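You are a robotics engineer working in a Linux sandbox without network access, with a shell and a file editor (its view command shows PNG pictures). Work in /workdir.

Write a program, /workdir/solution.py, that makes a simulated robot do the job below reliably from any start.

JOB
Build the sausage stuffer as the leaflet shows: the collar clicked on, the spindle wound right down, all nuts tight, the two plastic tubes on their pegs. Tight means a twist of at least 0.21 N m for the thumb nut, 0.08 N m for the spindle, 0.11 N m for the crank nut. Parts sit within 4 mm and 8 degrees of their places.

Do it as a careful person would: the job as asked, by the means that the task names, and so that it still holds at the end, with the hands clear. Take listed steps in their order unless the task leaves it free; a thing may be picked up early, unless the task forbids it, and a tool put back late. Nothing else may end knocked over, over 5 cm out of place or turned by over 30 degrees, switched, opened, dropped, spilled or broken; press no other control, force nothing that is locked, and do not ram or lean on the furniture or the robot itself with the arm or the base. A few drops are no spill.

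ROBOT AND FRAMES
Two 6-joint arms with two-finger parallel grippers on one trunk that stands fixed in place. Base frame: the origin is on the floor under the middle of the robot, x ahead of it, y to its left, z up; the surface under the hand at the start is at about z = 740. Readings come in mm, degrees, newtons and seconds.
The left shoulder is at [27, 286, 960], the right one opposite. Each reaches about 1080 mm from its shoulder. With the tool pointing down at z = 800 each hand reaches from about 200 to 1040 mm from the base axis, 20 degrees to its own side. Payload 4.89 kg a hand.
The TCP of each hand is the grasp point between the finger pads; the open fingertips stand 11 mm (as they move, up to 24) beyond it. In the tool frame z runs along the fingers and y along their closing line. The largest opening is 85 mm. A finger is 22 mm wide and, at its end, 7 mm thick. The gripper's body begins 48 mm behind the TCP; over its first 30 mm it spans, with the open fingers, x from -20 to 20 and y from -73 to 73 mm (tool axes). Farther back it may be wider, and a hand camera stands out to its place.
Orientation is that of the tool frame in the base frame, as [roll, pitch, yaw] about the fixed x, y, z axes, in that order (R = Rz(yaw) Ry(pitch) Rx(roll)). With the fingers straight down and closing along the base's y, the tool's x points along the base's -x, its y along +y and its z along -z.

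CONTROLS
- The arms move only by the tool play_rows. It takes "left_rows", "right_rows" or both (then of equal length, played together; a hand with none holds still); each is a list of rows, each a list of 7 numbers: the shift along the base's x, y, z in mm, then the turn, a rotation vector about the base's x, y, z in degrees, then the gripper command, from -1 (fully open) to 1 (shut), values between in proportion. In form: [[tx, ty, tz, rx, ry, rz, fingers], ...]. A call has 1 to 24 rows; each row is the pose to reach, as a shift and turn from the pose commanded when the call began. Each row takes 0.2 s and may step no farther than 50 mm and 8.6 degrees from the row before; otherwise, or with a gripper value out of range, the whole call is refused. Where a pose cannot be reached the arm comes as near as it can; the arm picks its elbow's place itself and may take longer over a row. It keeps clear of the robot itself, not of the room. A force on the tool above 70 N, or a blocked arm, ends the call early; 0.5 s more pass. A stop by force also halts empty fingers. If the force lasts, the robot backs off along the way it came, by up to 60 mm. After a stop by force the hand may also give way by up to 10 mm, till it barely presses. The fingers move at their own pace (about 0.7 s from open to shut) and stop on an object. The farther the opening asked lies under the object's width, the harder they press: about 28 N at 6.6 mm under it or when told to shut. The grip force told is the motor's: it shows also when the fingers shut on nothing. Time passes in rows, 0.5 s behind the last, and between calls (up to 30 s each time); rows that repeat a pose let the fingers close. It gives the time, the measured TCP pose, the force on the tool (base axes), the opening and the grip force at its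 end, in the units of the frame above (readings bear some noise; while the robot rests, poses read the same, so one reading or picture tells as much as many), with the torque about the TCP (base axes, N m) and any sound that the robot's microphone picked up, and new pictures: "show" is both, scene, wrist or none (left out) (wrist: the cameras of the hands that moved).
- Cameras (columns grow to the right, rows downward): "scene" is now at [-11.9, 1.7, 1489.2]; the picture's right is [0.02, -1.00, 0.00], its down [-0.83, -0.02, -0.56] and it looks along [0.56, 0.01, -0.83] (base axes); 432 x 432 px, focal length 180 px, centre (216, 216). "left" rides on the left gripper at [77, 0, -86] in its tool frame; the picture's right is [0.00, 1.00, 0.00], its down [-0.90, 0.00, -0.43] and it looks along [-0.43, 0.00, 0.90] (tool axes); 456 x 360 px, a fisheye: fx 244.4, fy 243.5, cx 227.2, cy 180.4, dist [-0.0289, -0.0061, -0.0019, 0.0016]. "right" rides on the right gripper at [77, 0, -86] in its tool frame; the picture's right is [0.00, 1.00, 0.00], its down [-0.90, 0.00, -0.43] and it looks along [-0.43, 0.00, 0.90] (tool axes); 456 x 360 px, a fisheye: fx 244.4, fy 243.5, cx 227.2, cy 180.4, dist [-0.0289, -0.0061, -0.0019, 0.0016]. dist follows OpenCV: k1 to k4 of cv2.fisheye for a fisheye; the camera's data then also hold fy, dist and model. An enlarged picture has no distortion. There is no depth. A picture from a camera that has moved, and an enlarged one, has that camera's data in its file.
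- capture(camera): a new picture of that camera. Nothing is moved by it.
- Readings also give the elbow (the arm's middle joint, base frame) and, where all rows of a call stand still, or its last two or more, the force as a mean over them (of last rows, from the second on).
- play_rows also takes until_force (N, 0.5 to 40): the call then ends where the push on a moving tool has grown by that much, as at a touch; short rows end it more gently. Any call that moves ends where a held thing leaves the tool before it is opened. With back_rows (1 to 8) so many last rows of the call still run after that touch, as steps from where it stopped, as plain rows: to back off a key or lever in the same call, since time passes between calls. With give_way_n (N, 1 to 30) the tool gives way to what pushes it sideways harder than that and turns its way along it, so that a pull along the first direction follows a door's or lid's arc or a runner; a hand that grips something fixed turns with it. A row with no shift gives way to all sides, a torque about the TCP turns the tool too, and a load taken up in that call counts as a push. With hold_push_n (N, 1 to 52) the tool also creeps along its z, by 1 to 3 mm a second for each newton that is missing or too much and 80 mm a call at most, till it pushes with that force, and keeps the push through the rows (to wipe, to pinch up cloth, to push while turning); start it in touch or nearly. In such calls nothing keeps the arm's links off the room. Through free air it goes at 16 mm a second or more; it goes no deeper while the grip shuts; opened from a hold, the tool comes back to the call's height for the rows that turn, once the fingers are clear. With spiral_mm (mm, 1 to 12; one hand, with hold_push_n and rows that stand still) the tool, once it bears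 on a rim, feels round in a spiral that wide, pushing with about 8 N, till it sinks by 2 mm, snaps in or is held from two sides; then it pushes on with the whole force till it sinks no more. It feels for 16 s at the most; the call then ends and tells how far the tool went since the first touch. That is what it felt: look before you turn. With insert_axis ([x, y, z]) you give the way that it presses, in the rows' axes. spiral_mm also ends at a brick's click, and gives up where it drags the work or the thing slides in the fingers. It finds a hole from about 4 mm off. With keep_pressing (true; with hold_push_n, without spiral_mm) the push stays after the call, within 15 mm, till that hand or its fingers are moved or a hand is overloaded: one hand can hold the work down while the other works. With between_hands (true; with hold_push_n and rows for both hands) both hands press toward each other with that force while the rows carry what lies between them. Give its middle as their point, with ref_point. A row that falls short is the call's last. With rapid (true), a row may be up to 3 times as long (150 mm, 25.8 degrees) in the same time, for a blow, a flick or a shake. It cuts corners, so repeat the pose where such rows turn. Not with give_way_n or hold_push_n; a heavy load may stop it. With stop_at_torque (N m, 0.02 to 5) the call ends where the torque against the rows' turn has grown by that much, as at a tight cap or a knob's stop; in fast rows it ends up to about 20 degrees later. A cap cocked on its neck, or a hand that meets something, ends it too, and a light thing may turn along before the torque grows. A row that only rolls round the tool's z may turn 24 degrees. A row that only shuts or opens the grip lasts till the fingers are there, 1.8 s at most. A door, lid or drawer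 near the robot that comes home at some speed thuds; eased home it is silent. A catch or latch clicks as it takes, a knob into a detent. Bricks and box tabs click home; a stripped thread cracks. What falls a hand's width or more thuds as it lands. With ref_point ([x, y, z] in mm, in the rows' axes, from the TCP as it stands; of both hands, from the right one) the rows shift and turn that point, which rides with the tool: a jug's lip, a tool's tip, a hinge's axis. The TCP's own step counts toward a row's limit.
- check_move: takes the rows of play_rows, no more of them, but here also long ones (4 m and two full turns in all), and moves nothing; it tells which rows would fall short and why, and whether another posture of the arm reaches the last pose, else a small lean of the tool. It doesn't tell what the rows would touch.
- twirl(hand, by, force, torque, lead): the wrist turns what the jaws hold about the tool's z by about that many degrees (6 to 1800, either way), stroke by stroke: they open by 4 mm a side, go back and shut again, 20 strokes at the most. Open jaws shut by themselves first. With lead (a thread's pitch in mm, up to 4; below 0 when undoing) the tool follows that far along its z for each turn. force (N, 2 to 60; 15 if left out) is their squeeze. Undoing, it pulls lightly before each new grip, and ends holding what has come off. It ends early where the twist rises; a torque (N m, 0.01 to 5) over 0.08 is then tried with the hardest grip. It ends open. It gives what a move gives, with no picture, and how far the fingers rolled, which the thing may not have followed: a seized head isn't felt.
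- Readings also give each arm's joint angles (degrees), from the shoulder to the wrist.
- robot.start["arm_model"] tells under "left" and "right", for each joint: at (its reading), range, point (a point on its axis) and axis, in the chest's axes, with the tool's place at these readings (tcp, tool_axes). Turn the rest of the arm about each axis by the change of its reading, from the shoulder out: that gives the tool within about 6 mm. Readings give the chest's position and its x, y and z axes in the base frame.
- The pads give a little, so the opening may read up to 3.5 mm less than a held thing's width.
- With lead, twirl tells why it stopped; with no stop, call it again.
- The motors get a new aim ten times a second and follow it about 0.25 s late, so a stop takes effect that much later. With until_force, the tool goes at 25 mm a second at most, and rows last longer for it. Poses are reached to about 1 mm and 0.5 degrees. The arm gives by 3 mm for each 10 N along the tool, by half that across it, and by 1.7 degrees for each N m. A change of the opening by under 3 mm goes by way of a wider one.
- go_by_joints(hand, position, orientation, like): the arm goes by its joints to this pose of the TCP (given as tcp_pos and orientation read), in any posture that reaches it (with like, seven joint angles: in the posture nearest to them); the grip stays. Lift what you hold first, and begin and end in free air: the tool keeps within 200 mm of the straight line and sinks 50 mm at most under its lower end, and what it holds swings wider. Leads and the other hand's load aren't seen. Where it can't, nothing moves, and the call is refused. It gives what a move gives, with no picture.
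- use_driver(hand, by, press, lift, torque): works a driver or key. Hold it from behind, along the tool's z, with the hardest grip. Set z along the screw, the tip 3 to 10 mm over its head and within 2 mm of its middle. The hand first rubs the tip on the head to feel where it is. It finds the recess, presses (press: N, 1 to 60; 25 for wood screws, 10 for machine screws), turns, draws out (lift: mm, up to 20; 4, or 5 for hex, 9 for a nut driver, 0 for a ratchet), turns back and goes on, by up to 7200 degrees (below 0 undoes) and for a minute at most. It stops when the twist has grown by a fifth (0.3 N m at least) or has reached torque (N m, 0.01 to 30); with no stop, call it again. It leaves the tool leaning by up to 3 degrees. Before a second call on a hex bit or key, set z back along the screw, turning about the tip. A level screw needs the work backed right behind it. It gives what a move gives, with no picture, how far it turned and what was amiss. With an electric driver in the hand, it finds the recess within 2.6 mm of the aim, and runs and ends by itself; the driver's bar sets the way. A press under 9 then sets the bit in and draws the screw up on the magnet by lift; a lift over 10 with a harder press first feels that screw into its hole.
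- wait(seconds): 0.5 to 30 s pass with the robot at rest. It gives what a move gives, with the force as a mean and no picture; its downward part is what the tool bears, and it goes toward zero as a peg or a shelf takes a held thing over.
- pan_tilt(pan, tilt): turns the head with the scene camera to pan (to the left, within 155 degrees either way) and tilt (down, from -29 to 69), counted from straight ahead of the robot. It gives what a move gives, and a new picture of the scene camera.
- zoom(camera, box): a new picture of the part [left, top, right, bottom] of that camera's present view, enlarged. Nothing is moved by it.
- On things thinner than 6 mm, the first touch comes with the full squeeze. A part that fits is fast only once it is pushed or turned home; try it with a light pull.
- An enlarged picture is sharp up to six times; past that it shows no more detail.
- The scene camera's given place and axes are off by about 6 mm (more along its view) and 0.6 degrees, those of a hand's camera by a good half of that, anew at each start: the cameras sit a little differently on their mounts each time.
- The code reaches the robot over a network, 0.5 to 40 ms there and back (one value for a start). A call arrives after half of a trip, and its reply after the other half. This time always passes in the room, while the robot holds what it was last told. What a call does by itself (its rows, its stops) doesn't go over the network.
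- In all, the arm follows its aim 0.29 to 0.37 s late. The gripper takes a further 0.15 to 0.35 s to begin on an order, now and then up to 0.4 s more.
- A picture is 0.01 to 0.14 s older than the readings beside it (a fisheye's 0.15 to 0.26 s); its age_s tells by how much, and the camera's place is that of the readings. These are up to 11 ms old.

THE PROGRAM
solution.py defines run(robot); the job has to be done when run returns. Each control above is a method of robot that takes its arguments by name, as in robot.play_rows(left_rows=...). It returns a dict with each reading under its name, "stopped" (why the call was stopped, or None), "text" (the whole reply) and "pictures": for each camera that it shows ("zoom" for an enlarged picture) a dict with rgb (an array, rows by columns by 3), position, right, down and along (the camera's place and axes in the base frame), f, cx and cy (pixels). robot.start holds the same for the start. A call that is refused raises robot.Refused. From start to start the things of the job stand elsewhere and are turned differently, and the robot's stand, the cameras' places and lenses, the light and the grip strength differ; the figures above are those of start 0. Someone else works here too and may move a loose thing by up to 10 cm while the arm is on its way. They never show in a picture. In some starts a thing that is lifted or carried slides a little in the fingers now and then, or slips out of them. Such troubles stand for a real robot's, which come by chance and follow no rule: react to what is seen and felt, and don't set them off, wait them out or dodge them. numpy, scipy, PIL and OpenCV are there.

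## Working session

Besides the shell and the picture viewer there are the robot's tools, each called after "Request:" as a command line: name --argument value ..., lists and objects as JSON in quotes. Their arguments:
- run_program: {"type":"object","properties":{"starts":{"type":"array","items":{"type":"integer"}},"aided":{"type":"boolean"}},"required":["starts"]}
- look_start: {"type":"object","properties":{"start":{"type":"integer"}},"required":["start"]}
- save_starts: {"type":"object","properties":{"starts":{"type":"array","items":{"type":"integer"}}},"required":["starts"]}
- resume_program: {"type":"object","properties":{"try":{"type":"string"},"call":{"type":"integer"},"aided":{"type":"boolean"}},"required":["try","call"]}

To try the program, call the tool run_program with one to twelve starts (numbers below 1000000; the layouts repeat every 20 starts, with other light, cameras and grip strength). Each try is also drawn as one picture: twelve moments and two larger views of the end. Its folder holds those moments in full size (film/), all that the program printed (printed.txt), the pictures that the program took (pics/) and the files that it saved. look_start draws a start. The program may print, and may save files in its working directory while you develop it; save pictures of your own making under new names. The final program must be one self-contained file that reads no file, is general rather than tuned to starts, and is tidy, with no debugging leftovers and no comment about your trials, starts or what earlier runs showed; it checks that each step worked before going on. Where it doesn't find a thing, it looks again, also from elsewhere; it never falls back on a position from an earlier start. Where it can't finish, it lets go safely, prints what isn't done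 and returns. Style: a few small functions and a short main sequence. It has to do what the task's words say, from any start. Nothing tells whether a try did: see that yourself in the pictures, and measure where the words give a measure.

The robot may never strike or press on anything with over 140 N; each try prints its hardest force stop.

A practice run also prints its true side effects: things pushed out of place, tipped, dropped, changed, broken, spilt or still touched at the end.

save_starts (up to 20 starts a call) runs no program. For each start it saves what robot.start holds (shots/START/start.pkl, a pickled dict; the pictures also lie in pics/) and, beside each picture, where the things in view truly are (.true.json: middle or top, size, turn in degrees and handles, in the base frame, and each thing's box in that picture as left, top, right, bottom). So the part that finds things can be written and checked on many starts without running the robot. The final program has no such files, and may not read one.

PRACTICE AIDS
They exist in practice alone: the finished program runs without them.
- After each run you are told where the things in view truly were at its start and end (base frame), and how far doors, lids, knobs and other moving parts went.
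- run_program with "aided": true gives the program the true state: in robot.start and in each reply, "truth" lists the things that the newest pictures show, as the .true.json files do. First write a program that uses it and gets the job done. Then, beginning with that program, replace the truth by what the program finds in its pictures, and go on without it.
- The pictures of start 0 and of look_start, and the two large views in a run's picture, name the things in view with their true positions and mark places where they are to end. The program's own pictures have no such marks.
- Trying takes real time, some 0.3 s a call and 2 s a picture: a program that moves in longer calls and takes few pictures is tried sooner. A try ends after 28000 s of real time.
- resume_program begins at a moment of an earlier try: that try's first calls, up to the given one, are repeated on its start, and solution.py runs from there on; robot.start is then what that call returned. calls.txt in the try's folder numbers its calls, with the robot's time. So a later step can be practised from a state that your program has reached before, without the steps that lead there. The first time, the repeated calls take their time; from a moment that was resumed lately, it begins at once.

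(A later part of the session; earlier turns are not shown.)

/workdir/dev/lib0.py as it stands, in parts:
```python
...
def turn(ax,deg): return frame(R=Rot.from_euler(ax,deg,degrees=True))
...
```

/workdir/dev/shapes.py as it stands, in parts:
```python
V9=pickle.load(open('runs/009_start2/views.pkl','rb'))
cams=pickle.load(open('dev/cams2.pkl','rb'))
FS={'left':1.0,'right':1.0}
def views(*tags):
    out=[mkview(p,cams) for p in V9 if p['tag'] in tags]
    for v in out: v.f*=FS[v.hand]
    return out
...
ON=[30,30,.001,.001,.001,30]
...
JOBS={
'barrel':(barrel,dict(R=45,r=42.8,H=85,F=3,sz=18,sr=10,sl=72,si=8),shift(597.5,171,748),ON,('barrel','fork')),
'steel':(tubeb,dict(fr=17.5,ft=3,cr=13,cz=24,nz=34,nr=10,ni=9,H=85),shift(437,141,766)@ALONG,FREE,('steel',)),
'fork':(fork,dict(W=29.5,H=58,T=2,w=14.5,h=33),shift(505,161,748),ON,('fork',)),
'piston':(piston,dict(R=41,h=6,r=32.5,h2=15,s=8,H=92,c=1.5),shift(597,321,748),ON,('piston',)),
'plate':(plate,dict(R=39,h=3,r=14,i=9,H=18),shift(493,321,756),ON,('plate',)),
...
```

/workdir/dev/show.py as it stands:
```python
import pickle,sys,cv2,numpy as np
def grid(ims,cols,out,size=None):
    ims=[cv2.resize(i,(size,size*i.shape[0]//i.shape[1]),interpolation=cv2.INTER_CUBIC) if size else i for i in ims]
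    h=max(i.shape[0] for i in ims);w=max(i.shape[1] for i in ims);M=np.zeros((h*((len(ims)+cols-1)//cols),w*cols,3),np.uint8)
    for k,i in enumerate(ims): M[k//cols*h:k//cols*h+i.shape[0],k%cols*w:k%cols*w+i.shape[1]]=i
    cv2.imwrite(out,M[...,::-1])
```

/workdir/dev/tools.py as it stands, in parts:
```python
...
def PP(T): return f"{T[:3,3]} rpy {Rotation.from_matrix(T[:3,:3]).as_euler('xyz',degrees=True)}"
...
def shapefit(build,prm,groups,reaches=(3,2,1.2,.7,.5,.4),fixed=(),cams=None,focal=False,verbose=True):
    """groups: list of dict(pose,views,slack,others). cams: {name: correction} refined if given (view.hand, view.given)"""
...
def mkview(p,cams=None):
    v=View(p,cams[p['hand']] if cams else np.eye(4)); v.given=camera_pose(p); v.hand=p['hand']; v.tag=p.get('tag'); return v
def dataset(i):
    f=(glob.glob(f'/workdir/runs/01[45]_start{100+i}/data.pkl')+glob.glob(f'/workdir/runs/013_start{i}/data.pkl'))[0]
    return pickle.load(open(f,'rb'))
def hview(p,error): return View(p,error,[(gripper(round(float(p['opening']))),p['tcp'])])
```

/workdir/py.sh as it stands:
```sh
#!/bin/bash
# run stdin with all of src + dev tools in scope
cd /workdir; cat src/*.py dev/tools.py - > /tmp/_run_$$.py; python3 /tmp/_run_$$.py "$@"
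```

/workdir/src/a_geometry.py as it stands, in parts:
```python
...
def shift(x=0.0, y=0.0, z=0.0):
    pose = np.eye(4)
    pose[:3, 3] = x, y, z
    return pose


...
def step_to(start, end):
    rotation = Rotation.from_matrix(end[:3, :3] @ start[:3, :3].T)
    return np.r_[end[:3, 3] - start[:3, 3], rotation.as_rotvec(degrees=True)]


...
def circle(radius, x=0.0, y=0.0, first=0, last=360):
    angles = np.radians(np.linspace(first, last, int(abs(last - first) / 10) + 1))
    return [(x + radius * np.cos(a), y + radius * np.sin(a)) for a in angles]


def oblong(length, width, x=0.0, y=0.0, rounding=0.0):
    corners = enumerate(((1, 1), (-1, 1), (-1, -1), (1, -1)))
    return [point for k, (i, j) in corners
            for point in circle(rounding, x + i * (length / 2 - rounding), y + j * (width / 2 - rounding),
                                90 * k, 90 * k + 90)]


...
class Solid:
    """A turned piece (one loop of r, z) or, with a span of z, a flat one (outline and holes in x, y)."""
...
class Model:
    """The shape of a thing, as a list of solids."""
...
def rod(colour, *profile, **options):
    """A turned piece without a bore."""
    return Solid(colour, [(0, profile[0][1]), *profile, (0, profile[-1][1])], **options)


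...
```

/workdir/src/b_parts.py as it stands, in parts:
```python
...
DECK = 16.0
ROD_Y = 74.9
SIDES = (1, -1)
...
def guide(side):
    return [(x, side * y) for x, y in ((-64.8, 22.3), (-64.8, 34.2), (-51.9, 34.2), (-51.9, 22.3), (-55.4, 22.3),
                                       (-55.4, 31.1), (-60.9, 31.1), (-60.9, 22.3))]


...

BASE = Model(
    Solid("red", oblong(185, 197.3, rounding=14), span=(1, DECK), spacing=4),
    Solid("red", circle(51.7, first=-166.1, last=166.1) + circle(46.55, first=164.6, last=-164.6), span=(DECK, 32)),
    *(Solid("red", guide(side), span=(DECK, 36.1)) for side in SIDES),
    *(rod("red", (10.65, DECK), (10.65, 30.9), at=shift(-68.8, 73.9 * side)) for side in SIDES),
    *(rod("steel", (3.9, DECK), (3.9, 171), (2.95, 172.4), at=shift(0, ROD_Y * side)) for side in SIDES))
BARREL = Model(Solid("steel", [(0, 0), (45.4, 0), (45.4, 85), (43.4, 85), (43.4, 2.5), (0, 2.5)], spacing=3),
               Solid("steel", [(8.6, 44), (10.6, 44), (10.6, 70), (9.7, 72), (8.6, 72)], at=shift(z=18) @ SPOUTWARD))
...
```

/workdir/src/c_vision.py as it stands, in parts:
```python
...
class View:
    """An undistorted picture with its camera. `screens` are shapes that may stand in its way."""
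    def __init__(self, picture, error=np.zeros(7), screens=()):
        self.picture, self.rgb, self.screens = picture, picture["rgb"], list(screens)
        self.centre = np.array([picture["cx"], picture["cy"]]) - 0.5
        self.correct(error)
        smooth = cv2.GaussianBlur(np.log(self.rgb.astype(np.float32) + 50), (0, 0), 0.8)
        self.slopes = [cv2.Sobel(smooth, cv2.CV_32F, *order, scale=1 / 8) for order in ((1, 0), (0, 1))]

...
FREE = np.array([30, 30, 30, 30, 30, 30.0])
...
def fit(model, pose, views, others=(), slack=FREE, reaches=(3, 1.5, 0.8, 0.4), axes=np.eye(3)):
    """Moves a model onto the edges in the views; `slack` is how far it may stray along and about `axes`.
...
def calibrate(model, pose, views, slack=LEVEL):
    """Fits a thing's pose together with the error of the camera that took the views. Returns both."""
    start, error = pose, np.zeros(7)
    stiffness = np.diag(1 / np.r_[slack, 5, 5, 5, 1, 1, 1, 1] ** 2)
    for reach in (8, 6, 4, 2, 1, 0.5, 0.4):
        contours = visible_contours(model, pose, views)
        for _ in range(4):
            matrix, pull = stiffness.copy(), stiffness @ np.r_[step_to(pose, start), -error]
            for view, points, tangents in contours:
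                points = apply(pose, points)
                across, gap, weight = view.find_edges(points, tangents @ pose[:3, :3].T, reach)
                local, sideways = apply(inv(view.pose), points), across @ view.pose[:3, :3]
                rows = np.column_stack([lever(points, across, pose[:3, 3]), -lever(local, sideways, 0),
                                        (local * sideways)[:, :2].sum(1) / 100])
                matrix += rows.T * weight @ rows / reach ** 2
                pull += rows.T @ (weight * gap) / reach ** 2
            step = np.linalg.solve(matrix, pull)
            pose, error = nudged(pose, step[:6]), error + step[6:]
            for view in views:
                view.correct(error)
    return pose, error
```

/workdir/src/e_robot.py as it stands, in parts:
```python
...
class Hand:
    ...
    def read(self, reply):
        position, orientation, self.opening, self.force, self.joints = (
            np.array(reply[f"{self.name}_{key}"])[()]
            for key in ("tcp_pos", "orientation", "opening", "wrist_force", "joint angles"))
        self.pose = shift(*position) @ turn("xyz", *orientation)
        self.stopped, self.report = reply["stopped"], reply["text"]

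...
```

```bash
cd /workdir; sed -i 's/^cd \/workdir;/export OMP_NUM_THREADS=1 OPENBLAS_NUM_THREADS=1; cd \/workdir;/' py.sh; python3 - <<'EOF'
p='src/b_parts.py'; s=open(p).read()
s=s.replace("ROD_Y = 74.9","ROD_Y = 74.0")
s=s.replace('''((-64.8, 22.3), (-64.8, 34.2), (-51.9, 34.2), (-51.9, 22.3), (-55.4, 22.3),
                                       (-55.4, 31.1), (-60.9, 31.1), (-60.9, 22.3))''','''((-63.9, 22.2), (-63.9, 33.7), (-51.4, 33.7), (-51.4, 22.2), (-54.8, 22.2),
                                       (-54.8, 30.6), (-60.5, 30.6), (-60.5, 22.2))''')
i,j=s.index("BASE = Model("),s.index("BARREL = ")
s=s[:i]+'''BASE = Model(
    Solid("red", oblong(183, 195.1, rounding=14), span=(0.5, DECK), spacing=4),
    Solid("red", circle(51.05, first=-166.4, last=166.4) + circle(46, first=164.9, last=-164.9), span=(DECK, 32.2)),
    *(Solid("red", guide(side), span=(DECK, 36)) for side in SIDES),
    *(rod("red", (10.5, DECK), (10.5, 31.3), at=shift(-68, 73 * side)) for side in SIDES),
    *(rod("steel", (3.9, DECK), (3.9, 169.8), (3, 171.2), at=shift(0, ROD_Y * side)) for side in SIDES))
'''+s[j:]
open(p,'w').write(s)
p='src/c_vision.py'; s=open(p).read()
s=s.replace('picture["cy"]]) - 0.5','picture["cy"]]) - 0.25')
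s=s.replace("stiffness = np.diag(1 / np.r_[slack, 5, 5, 5, 1, 1, 1, 1] ** 2)","stiffness = 10 * np.diag(1 / np.r_[slack, 3, 3, 6, 0.4, 0.4, 0.4, 0.3] ** 2)")
s=s.replace("for reach in (8, 6, 4, 2, 1, 0.5, 0.4):","for reach in (8, 5, 3, 2, 1, 0.7, 0.5):")
open(p,'w').write(s)
p='dev/tools.py'; s=open(p).read()
s=s.replace("v=View(p,cams[p['hand']] if cams else np.eye(4))","v=View(p,cams[p['hand']] if cams else np.zeros(7))")
open(p,'w').write(s)
p='dev/shapes.py'; s=open(p).read()
s=s.replace("cams2.pkl","cams3.pkl")
open(p,'w').write(s)
EOF
./py.sh <<'EOF'
V8=pickle.load(open('runs/008_start2/views.pkl','rb')); V9=pickle.load(open('runs/009_start2/views.pkl','rb'))
cams={}
for n in ('left','right'):
    vs=[mkview(p) for p in V8 if p['hand']==n]+[mkview(p) for p in V9 if p['hand']==n and p['tag']=='base']
    pose,e=calibrate(BASE,shift(501,-27,739)@turn('z',1),vs); cams[n]=e; print(n,len(vs),e,PP(pose),fit(BASE,pose,vs,reaches=(.4,))[1])
pickle.dump(cams,open('dev/cams3.pkl','wb'))
E=[];Z=[]
for i in range(0,20,2):
    d=dataset(i); row=[]
    for n in ('left','right'):
        vs=[hview(p,np.zeros(7)) for p in d[n]['cal']]; t=time.time()
        pose,e=calibrate(BASE,d[n]['base']@shift(1,-1,1),vs); E.append(e); row.append(pose)
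    print(i,row[0][2,3].round(2),step_to(*row),round(time.time()-t,1))
print(np.mean(E,0),np.std(E,0))
EOF
cat dev/shapes.py - <<'EOF' | ./py.sh
for k,(b,prm,T,sl,tags) in JOBS.items():
    print(k,end=': '); sl=[30,30,30,.001,.001,30] if sl is ON else sl
    g=dict(pose=shift(z=-1.3)@T,views=views(*tags),slack=[30,30,.001,.001,.001,30] if k not in('steel','seal') else FREE)
    shapefit(b,prm,[g])
EOF
```

```text
left 15 [-2.09 -3.67  0.17 -0.36  0.14 -0.05  0.08] [501.01 -25.84 738.96] rpy [0.  0.  1.1] 0.650108605847135
right 12 [-2.8   0.64 -8.98 -0.36 -0.11 -0.02  0.04] [500.81 -25.69 739.08] rpy [0.   0.   1.42] 0.7010069845489714
0 738.64 [-0.44 -0.14 -0.36  0.   -0.    0.11] 0.8
2 739.09 [ 0.03 -0.43 -0.13 -0.    0.01  0.3 ] 0.8
4 738.62 [-0.2   0.24  0.36 -0.01  0.01  0.24] 0.8
6 738.89 [ 0.61  0.12 -0.41  0.    0.    0.01] 0.8
8 738.99 [-0.24 -0.22 -0.31 -0.    0.01  0.41] 0.8
10 738.0 [ 0.2   0.04  0.65 -0.01  0.03  0.31] 0.8
12 738.38 [ 0.33 -0.22  0.22 -0.02  0.   -0.04] 0.8
14 738.47 [ 0.42 -0.34 -0.09 -0.   -0.01  0.31] 0.8
16 738.68 [-0.26  0.43 -0.01 -0.01  0.    0.26] 0.8
18 738.63 [ 0.02 -0.45 -0.3  -0.01 -0.    0.23] 0.8
[ 0.79 -0.58 -0.46 -0.11 -0.03  0.02 -0.03] [1.89 2.43 4.54 0.16 0.22 0.2  0.08]
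barrel: R=44.98 r=43.03 H=85.05 F=2.95 sz=18.05 sr=10.18 sl=71.21 si=8.92 support 0.48
   [597.34 170.68 746.7 ] rpy [0.   0.   0.35]
steel: fr=17.71 ft=2.93 cr=13.75 cz=23.20? nz=33.03? nr=10.00 ni=8.45 H=85.34 support 0.56
   [436.87 140.98 763.99] rpy [ -0.07 -88.78  -0.11]
fork: W=29.34 H=57.73 T=1.82 w=14.87 h=34.39 support 0.74
   [505.29 160.95 746.7 ] rpy [0.   0.   0.03]
piston: R=40.91 h=8.28 r=33.04 h2=15.83 s=7.85 H=90.69 c=-0.22 support 0.47
   [597.05 321.03 746.7 ] rpy [ 0.  0. -0.]
plate: R=38.58 h=2.78 r=13.85 i=8.99 H=17.98 support 0.54
   [493.07 321.23 754.7 ] rpy [-0.  0. -0.]
collar: i=8.58 o=13.32 H=13.61 support 0.68
   [483.54 247.99 746.7 ] rpy [-0. -0. -0.]
seal: i=33.72 o=41.17 H=7.74 support 0.75
   [324.06 317.59 750.33] rpy [  0.1 -14.8  -0. ]
spacer: i=4.74 o=7.92 H=125.13 support 0.71
   [ 610.09 -253.77  746.7 ] rpy [-0.  0. -0.]
washer: i=5.10 o=10.37 H=3.94 support 0.72
   [ 464.92 -254.08  754.7 ] rpy [0. 0. 0.]
bridge: L=175.83 W=29.74 H=12.03 y=74.03 hr=4.61 bi=7.91 bo=13.39 bz=19.60 support 0.70
   [ 535.19 -268.82  754.7 ] rpy [-0.   -0.    0.18]
white: fr=17.91 ft=3.78 cr=13.82 cz=23.78 nz=33.61? nr=7.38 ni=5.88 H=85.80 support 0.64
   [ 582.22 -390.67  746.7 ] rpy [-0. -0. -0.]
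black: fr=17.86 ft=3.45 cr=13.76 cz=23.62 nz=32.21 nr=5.05 ni=5.06 H=85.45 support 0.55
   [ 644.47 -418.58  746.7 ] rpy [-0.  0. -0.]
```

```bash
cd /workdir && ls && wc -l src/*.py dev/*.py
```

```text
build.py
dev
mont.py
pics
py.sh
runs
shots
solution.py
src
start0
v
  214 src/a_geometry.py
   56 src/b_parts.py
  135 src/c_vision.py
  198 src/e_robot.py
   17 dev/e1.py
   34 dev/e2.py
   22 dev/e3.py
   35 dev/e4.py
   57 dev/jointfit.py
   43 dev/lib0.py
   35 dev/shapes.py
    6 dev/show.py
   78 dev/tools.py
    8 dev/wrap.py
  938 total
```

```bash
cd /workdir && cat src/a_geometry.py src/b_parts.py
```

```text
"""Builds the sausage stuffer of the leaflet.

Every part is known as a small solid model. The head camera finds the parts, the hand cameras
fit the models' edges to measure them on the table, in the fingers and in place, and each
grip and each insertion is chosen for its clearance and checked by touch and by sight.
"""
import functools
import itertools

import cv2
import numpy as np
from scipy.spatial.transform import Rotation

inv, norm = np.linalg.inv, np.linalg.norm


# ---------------------------------------------------------------- poses

def shift(x=0.0, y=0.0, z=0.0):
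    pose = np.eye(4)
    pose[:3, 3] = x, y, z
    return pose


def pose_of(position, axes):
    pose = shift(*position)
    pose[:3, :3] = axes
    return pose


def turn(order, *degrees):
    angles = degrees if len(order) > 1 else degrees[0]
    return pose_of((0, 0, 0), Rotation.from_euler(order, angles, degrees=True).as_matrix())


def apply(pose, points):
    return np.asarray(points) @ pose[:3, :3].T + pose[:3, 3]


def unit(vectors):
    return vectors / (norm(vectors, axis=-1, keepdims=True) + 1e-12)


def nudged(pose, step):
    """The pose shifted by step[:3] and turned about its origin by the rotation vector step[3:]."""
    return pose_of(pose[:3, 3] + step[:3], cv2.Rodrigues(np.radians(step[3:]))[0] @ pose[:3, :3])


def step_to(start, end):
    rotation = Rotation.from_matrix(end[:3, :3] @ start[:3, :3].T)
    return np.r_[end[:3, 3] - start[:3, 3], rotation.as_rotvec(degrees=True)]


def angle(a, b):
    return np.degrees(np.arccos(np.clip(unit(np.asarray(a, float)) @ unit(np.asarray(b, float)), -1, 1)))


def heading(vector):
    return np.degrees(np.arctan2(vector[1], vector[0]))


UP = np.array([0.0, 0.0, 1.0])
DOWN = turn("y", 180)


# ---------------------------------------------------------------- solids

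def circle(radius, x=0.0, y=0.0, first=0, last=360):
    angles = np.radians(np.linspace(first, last, int(abs(last - first) / 10) + 1))
    return [(x + radius * np.cos(a), y + radius * np.sin(a)) for a in angles]


def oblong(length, width, x=0.0, y=0.0, rounding=0.0):
    corners = enumerate(((1, 1), (-1, 1), (-1, -1), (1, -1)))
    return [point for k, (i, j) in corners
            for point in circle(rounding, x + i * (length / 2 - rounding), y + j * (width / 2 - rounding),
                                90 * k, 90 * k + 90)]


def trace(loop, spacing):
    """Evenly spaced points round a closed outline, and its direction at each."""
    closed = np.vstack([loop, loop[:1]])
    sides = np.diff(closed, axis=0)
    ends = np.r_[0, np.cumsum(norm(sides, axis=1))]
    count = max(int(ends[-1] / spacing), 8)
    along = (np.arange(count) + 0.5) * ends[-1] / count
    side = np.searchsorted(ends, along) - 1
    return closed[side] + unit(sides[side]) * (along - ends[side])[:, None], unit(sides[side])


def corners(loop):
    before, after = unit(loop - np.roll(loop, 1, 0)), unit(np.roll(loop, -1, 0) - loop)
    return loop[(before * after).sum(1) < 0.9]


def at_height(flat, z):
    return np.column_stack([flat, np.broadcast_to(z, len(flat))])


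class Solid:
    """A turned piece (one loop of r, z) or, with a span of z, a flat one (outline and holes in x, y)."""
    GRAIN = 4

    def __init__(self, colour, *loops, span=None, at=np.eye(4), spacing=2.0):
        loops = [np.array(loop, float) for loop in loops]
        self.loops = [loop[norm(loop - np.roll(loop, 1, 0), axis=1) > 1e-6] for loop in loops]
        self.colour, self.span, self.at, self.spacing = colour, span, at, spacing
        low, high = self.loops[0].min(0), self.loops[0].max(0)
        if span:
            self.box = np.array([[*low, span[0]], [*high, span[1]]])
        else:
            self.box = np.array([[-high[0], -high[0], low[1]], [high[0], high[0], high[1]]])
        self.origin = low - 1
        section = np.zeros(((high - low + 2) * self.GRAIN).astype(int)[::-1], np.uint8)
        cv2.fillPoly(section, [np.rint((loop - self.origin) * self.GRAIN).astype(int) for loop in self.loops], 1)
        self.section = cv2.erode(section, np.ones((5, 5), np.uint8)) > 0
        self.edges, self.tangents, self.skin = self._flat() if span else self._turned()

    def _flat(self):
        edges, tangents, skin = [], [], []
        levels = np.linspace(*self.span, int((self.span[1] - self.span[0]) / self.spacing) + 2)
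        for loop in self.loops:
            points, directions = trace(loop, self.spacing)
            edges += [at_height(points, z) for z in self.span]
            tangents += [at_height(directions, 0)] * 2
            skin += [at_height(points, z) for z in levels]
            for z in levels[1:-1]:
                edges.append(at_height(corners(loop), z))
                tangents.append(np.tile(UP, (len(edges[-1]), 1)))
        stride = int(self.spacing * self.GRAIN)
        face = np.argwhere(self.section[::stride, ::stride])[:, ::-1] * stride / self.GRAIN + self.origin
        return np.vstack(edges), np.vstack(tangents), np.vstack(skin + [at_height(face, z) for z in self.span])

    def _turned(self):
        def ring(r, z):
            angles = np.linspace(0, 2 * np.pi, int(2 * np.pi * r / self.spacing) + 6, endpoint=False)
            return at_height(r * np.column_stack([np.cos(angles), np.sin(angles)]), z)

        points, directions = trace(self.loops[0], self.spacing)
        wall = (np.abs(directions[:, 1]) > 0.3) & (points[:, 0] > 0)
        self.wall = points[wall], directions[wall]
        edges = np.vstack([ring(r, z) for r, z in corners(self.loops[0]) if r > 0])
        return edges, unit(np.cross(UP, edges)), np.vstack([ring(r, z) for r, z in points if r > 0])

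    def contour(self, eye):
        """Points and directions of the creases and, on a turned piece, of the outline seen from the eye."""
        points, tangents = [self.edges], [self.tangents]
        if not self.span:
            eye = apply(inv(self.at), eye)
            (r, z), (dr, dz) = self.wall[0].T, self.wall[1].T
            cosine = (r + (eye[2] - z) * dr / dz) / (np.hypot(*eye[:2]) + 1e-9)
            seen = np.abs(cosine) < 0.95
            for side in (1, -1):
                angles = np.arctan2(eye[1], eye[0]) + side * np.arccos(cosine[seen])
                outward = np.column_stack([np.cos(angles), np.sin(angles)])
                points.append(at_height(outward * r[seen, None], z[seen]))
                tangents.append(at_height(outward * dr[seen, None], dz[seen]))
        return apply(self.at, np.vstack(points)), np.vstack(tangents) @ self.at[:3, :3].T

    def hides(self, points, eye):
        """Which of the points this piece hides from the eye."""
        starts = apply(inv(self.at), points)
        rays = unit(apply(inv(self.at), eye) - starts) + 1e-9
        crossings = (self.box[:, None] + np.array([0.4, -0.4])[:, None, None] - starts) / rays
        near, far = np.maximum(crossings.min(0).max(1), 0.8), crossings.max(0).min(1)
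        hit = far > near
        if hit.any():
            fractions = np.linspace(0, 1, int((far - near)[hit].max() / 1.2) + 2)
            along = near[hit, None] + (far - near)[hit, None] * fractions
            x, y, z = starts[hit].T[:, :, None] + along * rays[hit].T[:, :, None]
            u, v = (x, y) if self.span else (np.maximum(np.hypot(x, y), 0.8), z)
            column = ((u - self.origin[0]) * self.GRAIN + 0.5).astype(int).clip(0, self.section.shape[1] - 1)
            row = ((v - self.origin[1]) * self.GRAIN + 0.5).astype(int).clip(0, self.section.shape[0] - 1)
            hit[hit] = self.section[row, column].any(1)
        return hit


class Model:
    """The shape of a thing, as a list of solids."""

    def __init__(self, *solids):
        self.solids = solids
        self.skin = np.vstack([apply(solid.at, solid.skin) for solid in solids])
        self.colours = np.concatenate([[solid.colour] * len(solid.skin) for solid in solids])
        self.middle = (self.skin.min(0) + self.skin.max(0)) / 2
        self.radius = norm(self.skin - self.middle, axis=1).max()

    def hides(self, pose, points, eye):
        points, eye = apply(inv(pose), points), apply(inv(pose), eye)
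        hidden = np.zeros(len(points), bool)
        in_line = norm(np.cross(unit(eye - points), self.middle - points), axis=1) < self.radius + 2
        for solid in self.solids:
            asked = in_line & ~hidden
            if asked.any():
                hidden[asked] = solid.hides(points[asked], eye)
        return hidden

    def contour(self, pose, eye):
        pieces = [solid.contour(apply(inv(pose), eye)) for solid in self.solids]
        points, tangents = (np.vstack(column) for column in zip(*pieces))
        return apply(pose, points), tangents @ pose[:3, :3].T


def rod(colour, *profile, **options):
    """A turned piece without a bore."""
    return Solid(colour, [(0, profile[0][1]), *profile, (0, profile[-1][1])], **options)


def sleeve(colour, inner, outer, bottom, top, **options):
    return Solid(colour, [(inner, bottom), (outer, bottom), (outer, top), (inner, top)], **options)


def block(colour, length, width, x, y, bottom, top, **options):
    return Solid(colour, oblong(length, width, x, y), span=(bottom, top), **options)


# ---------------------------------------------------------------- the things of the job

DECK = 16.0
ROD_Y = 74.0
SIDES = (1, -1)
SPOUTWARD = turn("y", -90)


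def tube(colour, radius):
    return Model(Solid(colour, [(11.3, 0), (18, 0), (18, 2.8), (13.9, 2.8), (13.9, 23), (radius, 33), (radius, 85),
                                (radius - 1.45, 85), (radius - 1.45, 33), (11.3, 22)]))


def guide(side):
    return [(x, side * y) for x, y in ((-63.9, 22.2), (-63.9, 33.7), (-51.4, 33.7), (-51.4, 22.2), (-54.8, 22.2),
                                       (-54.8, 30.6), (-60.5, 30.6), (-60.5, 22.2))]


def board(length, width, *holders):
    return Model(Solid("wood", oblong(length, width, rounding=8), span=(0, 8), spacing=4), *holders)


def rail(length, x, y):
    return block("wood", length, 8, x, y, 8, 16, spacing=3)


BASE = Model(
    Solid("red", oblong(183, 195.1, rounding=14), span=(0.5, DECK), spacing=4),
    Solid("red", circle(51.05, first=-166.4, last=166.4) + circle(46, first=164.9, last=-164.9), span=(DECK, 32.2)),
    *(Solid("red", guide(side), span=(DECK, 36)) for side in SIDES),
    *(rod("red", (10.5, DECK), (10.5, 31.3), at=shift(-68, 73 * side)) for side in SIDES),
    *(rod("steel", (3.9, DECK), (3.9, 169.8), (3, 171.2), at=shift(0, ROD_Y * side)) for side in SIDES))
BARREL = Model(Solid("steel", [(0, 0), (45.4, 0), (45.4, 85), (43.4, 85), (43.4, 2.5), (0, 2.5)], spacing=3),
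               Solid("steel", [(8.6, 44), (10.6, 44), (10.6, 70), (9.7, 72), (8.6, 72)], at=shift(z=18) @ SPOUTWARD))
STEEL_TUBE, WHITE_TUBE, BLACK_TUBE = tube("steel", 10), tube("white", 7.45), tube("black", 5.05)
FORK = Model(Solid("black", [(-29.6, 0), (-15, 0), (-15, 34.5), (15, 34.5), (15, 0), (29.6, 0), (29.6, 58),
                             (-29.6, 58)], span=(-1.85, 1.85), at=turn("xyz", 90, 0, 90)))
PISTON = Model(rod("white", (41.3, 0), (41.3, 7.7), (33.3, 7.7), (33.3, 15.3), (7.9, 15.3), (7.9, 91), (6.9, 92)))
SEAL = Model(sleeve("blue", 34, 41.5, 0, 7.9))
PLATE = Model(Solid("steel", [(9.1, 0), (39, 0), (39, 2.7), (14, 2.7), (14, 18), (9.1, 18)]))
COLLAR = Model(sleeve("black", 8.6, 13.5, 0, 13.6))
SPACER = Model(sleeve("steel", 4.75, 8, 0, 125))
BRIDGE = Model(Solid("red", oblong(30, 177), circle(9), *(circle(4.65, 0, ROD_Y * side) for side in SIDES),
                     span=(0, 11.6)),
               sleeve("brass", 8, 13.5, 1, 19))
WASHER = Model(sleeve("steel", 5.1, 10.6, 0, 2.9, spacing=1.2))
THUMB_NUT = Model(sleeve("brass", 4.7, 14.8, 0, 10, spacing=1.5))
SPINDLE = Model(rod("steel", (6.85, 0), (6.85, 61.5), (14.75, 61.5), (14.75, 75.6)),
                Solid("steel", oblong(9.6, 9.6), span=(75.6, 87.3), spacing=1),
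                rod("steel", (2.75, 87.3), (2.75, 98.4), spacing=1.2))
CRANK = Model(Solid("red", circle(5, -8, 8.5, 90, 180) + circle(5, -8, -8.5, 180, 270) + [(8, -13.5)]
                    + circle(10, 60, 0, -87, 87) + [(8, 13.5)], oblong(11, 11), span=(0, 12)),
              rod("black", (6.8, 12), (9.3, 42), (8.3, 44.8), (6.2, 46), at=shift(59.5)))
CRANK_NUT = Model(rod("black", (12.95, 0), (12.95, 14.3), (11, 16.1), spacing=1.5))
```

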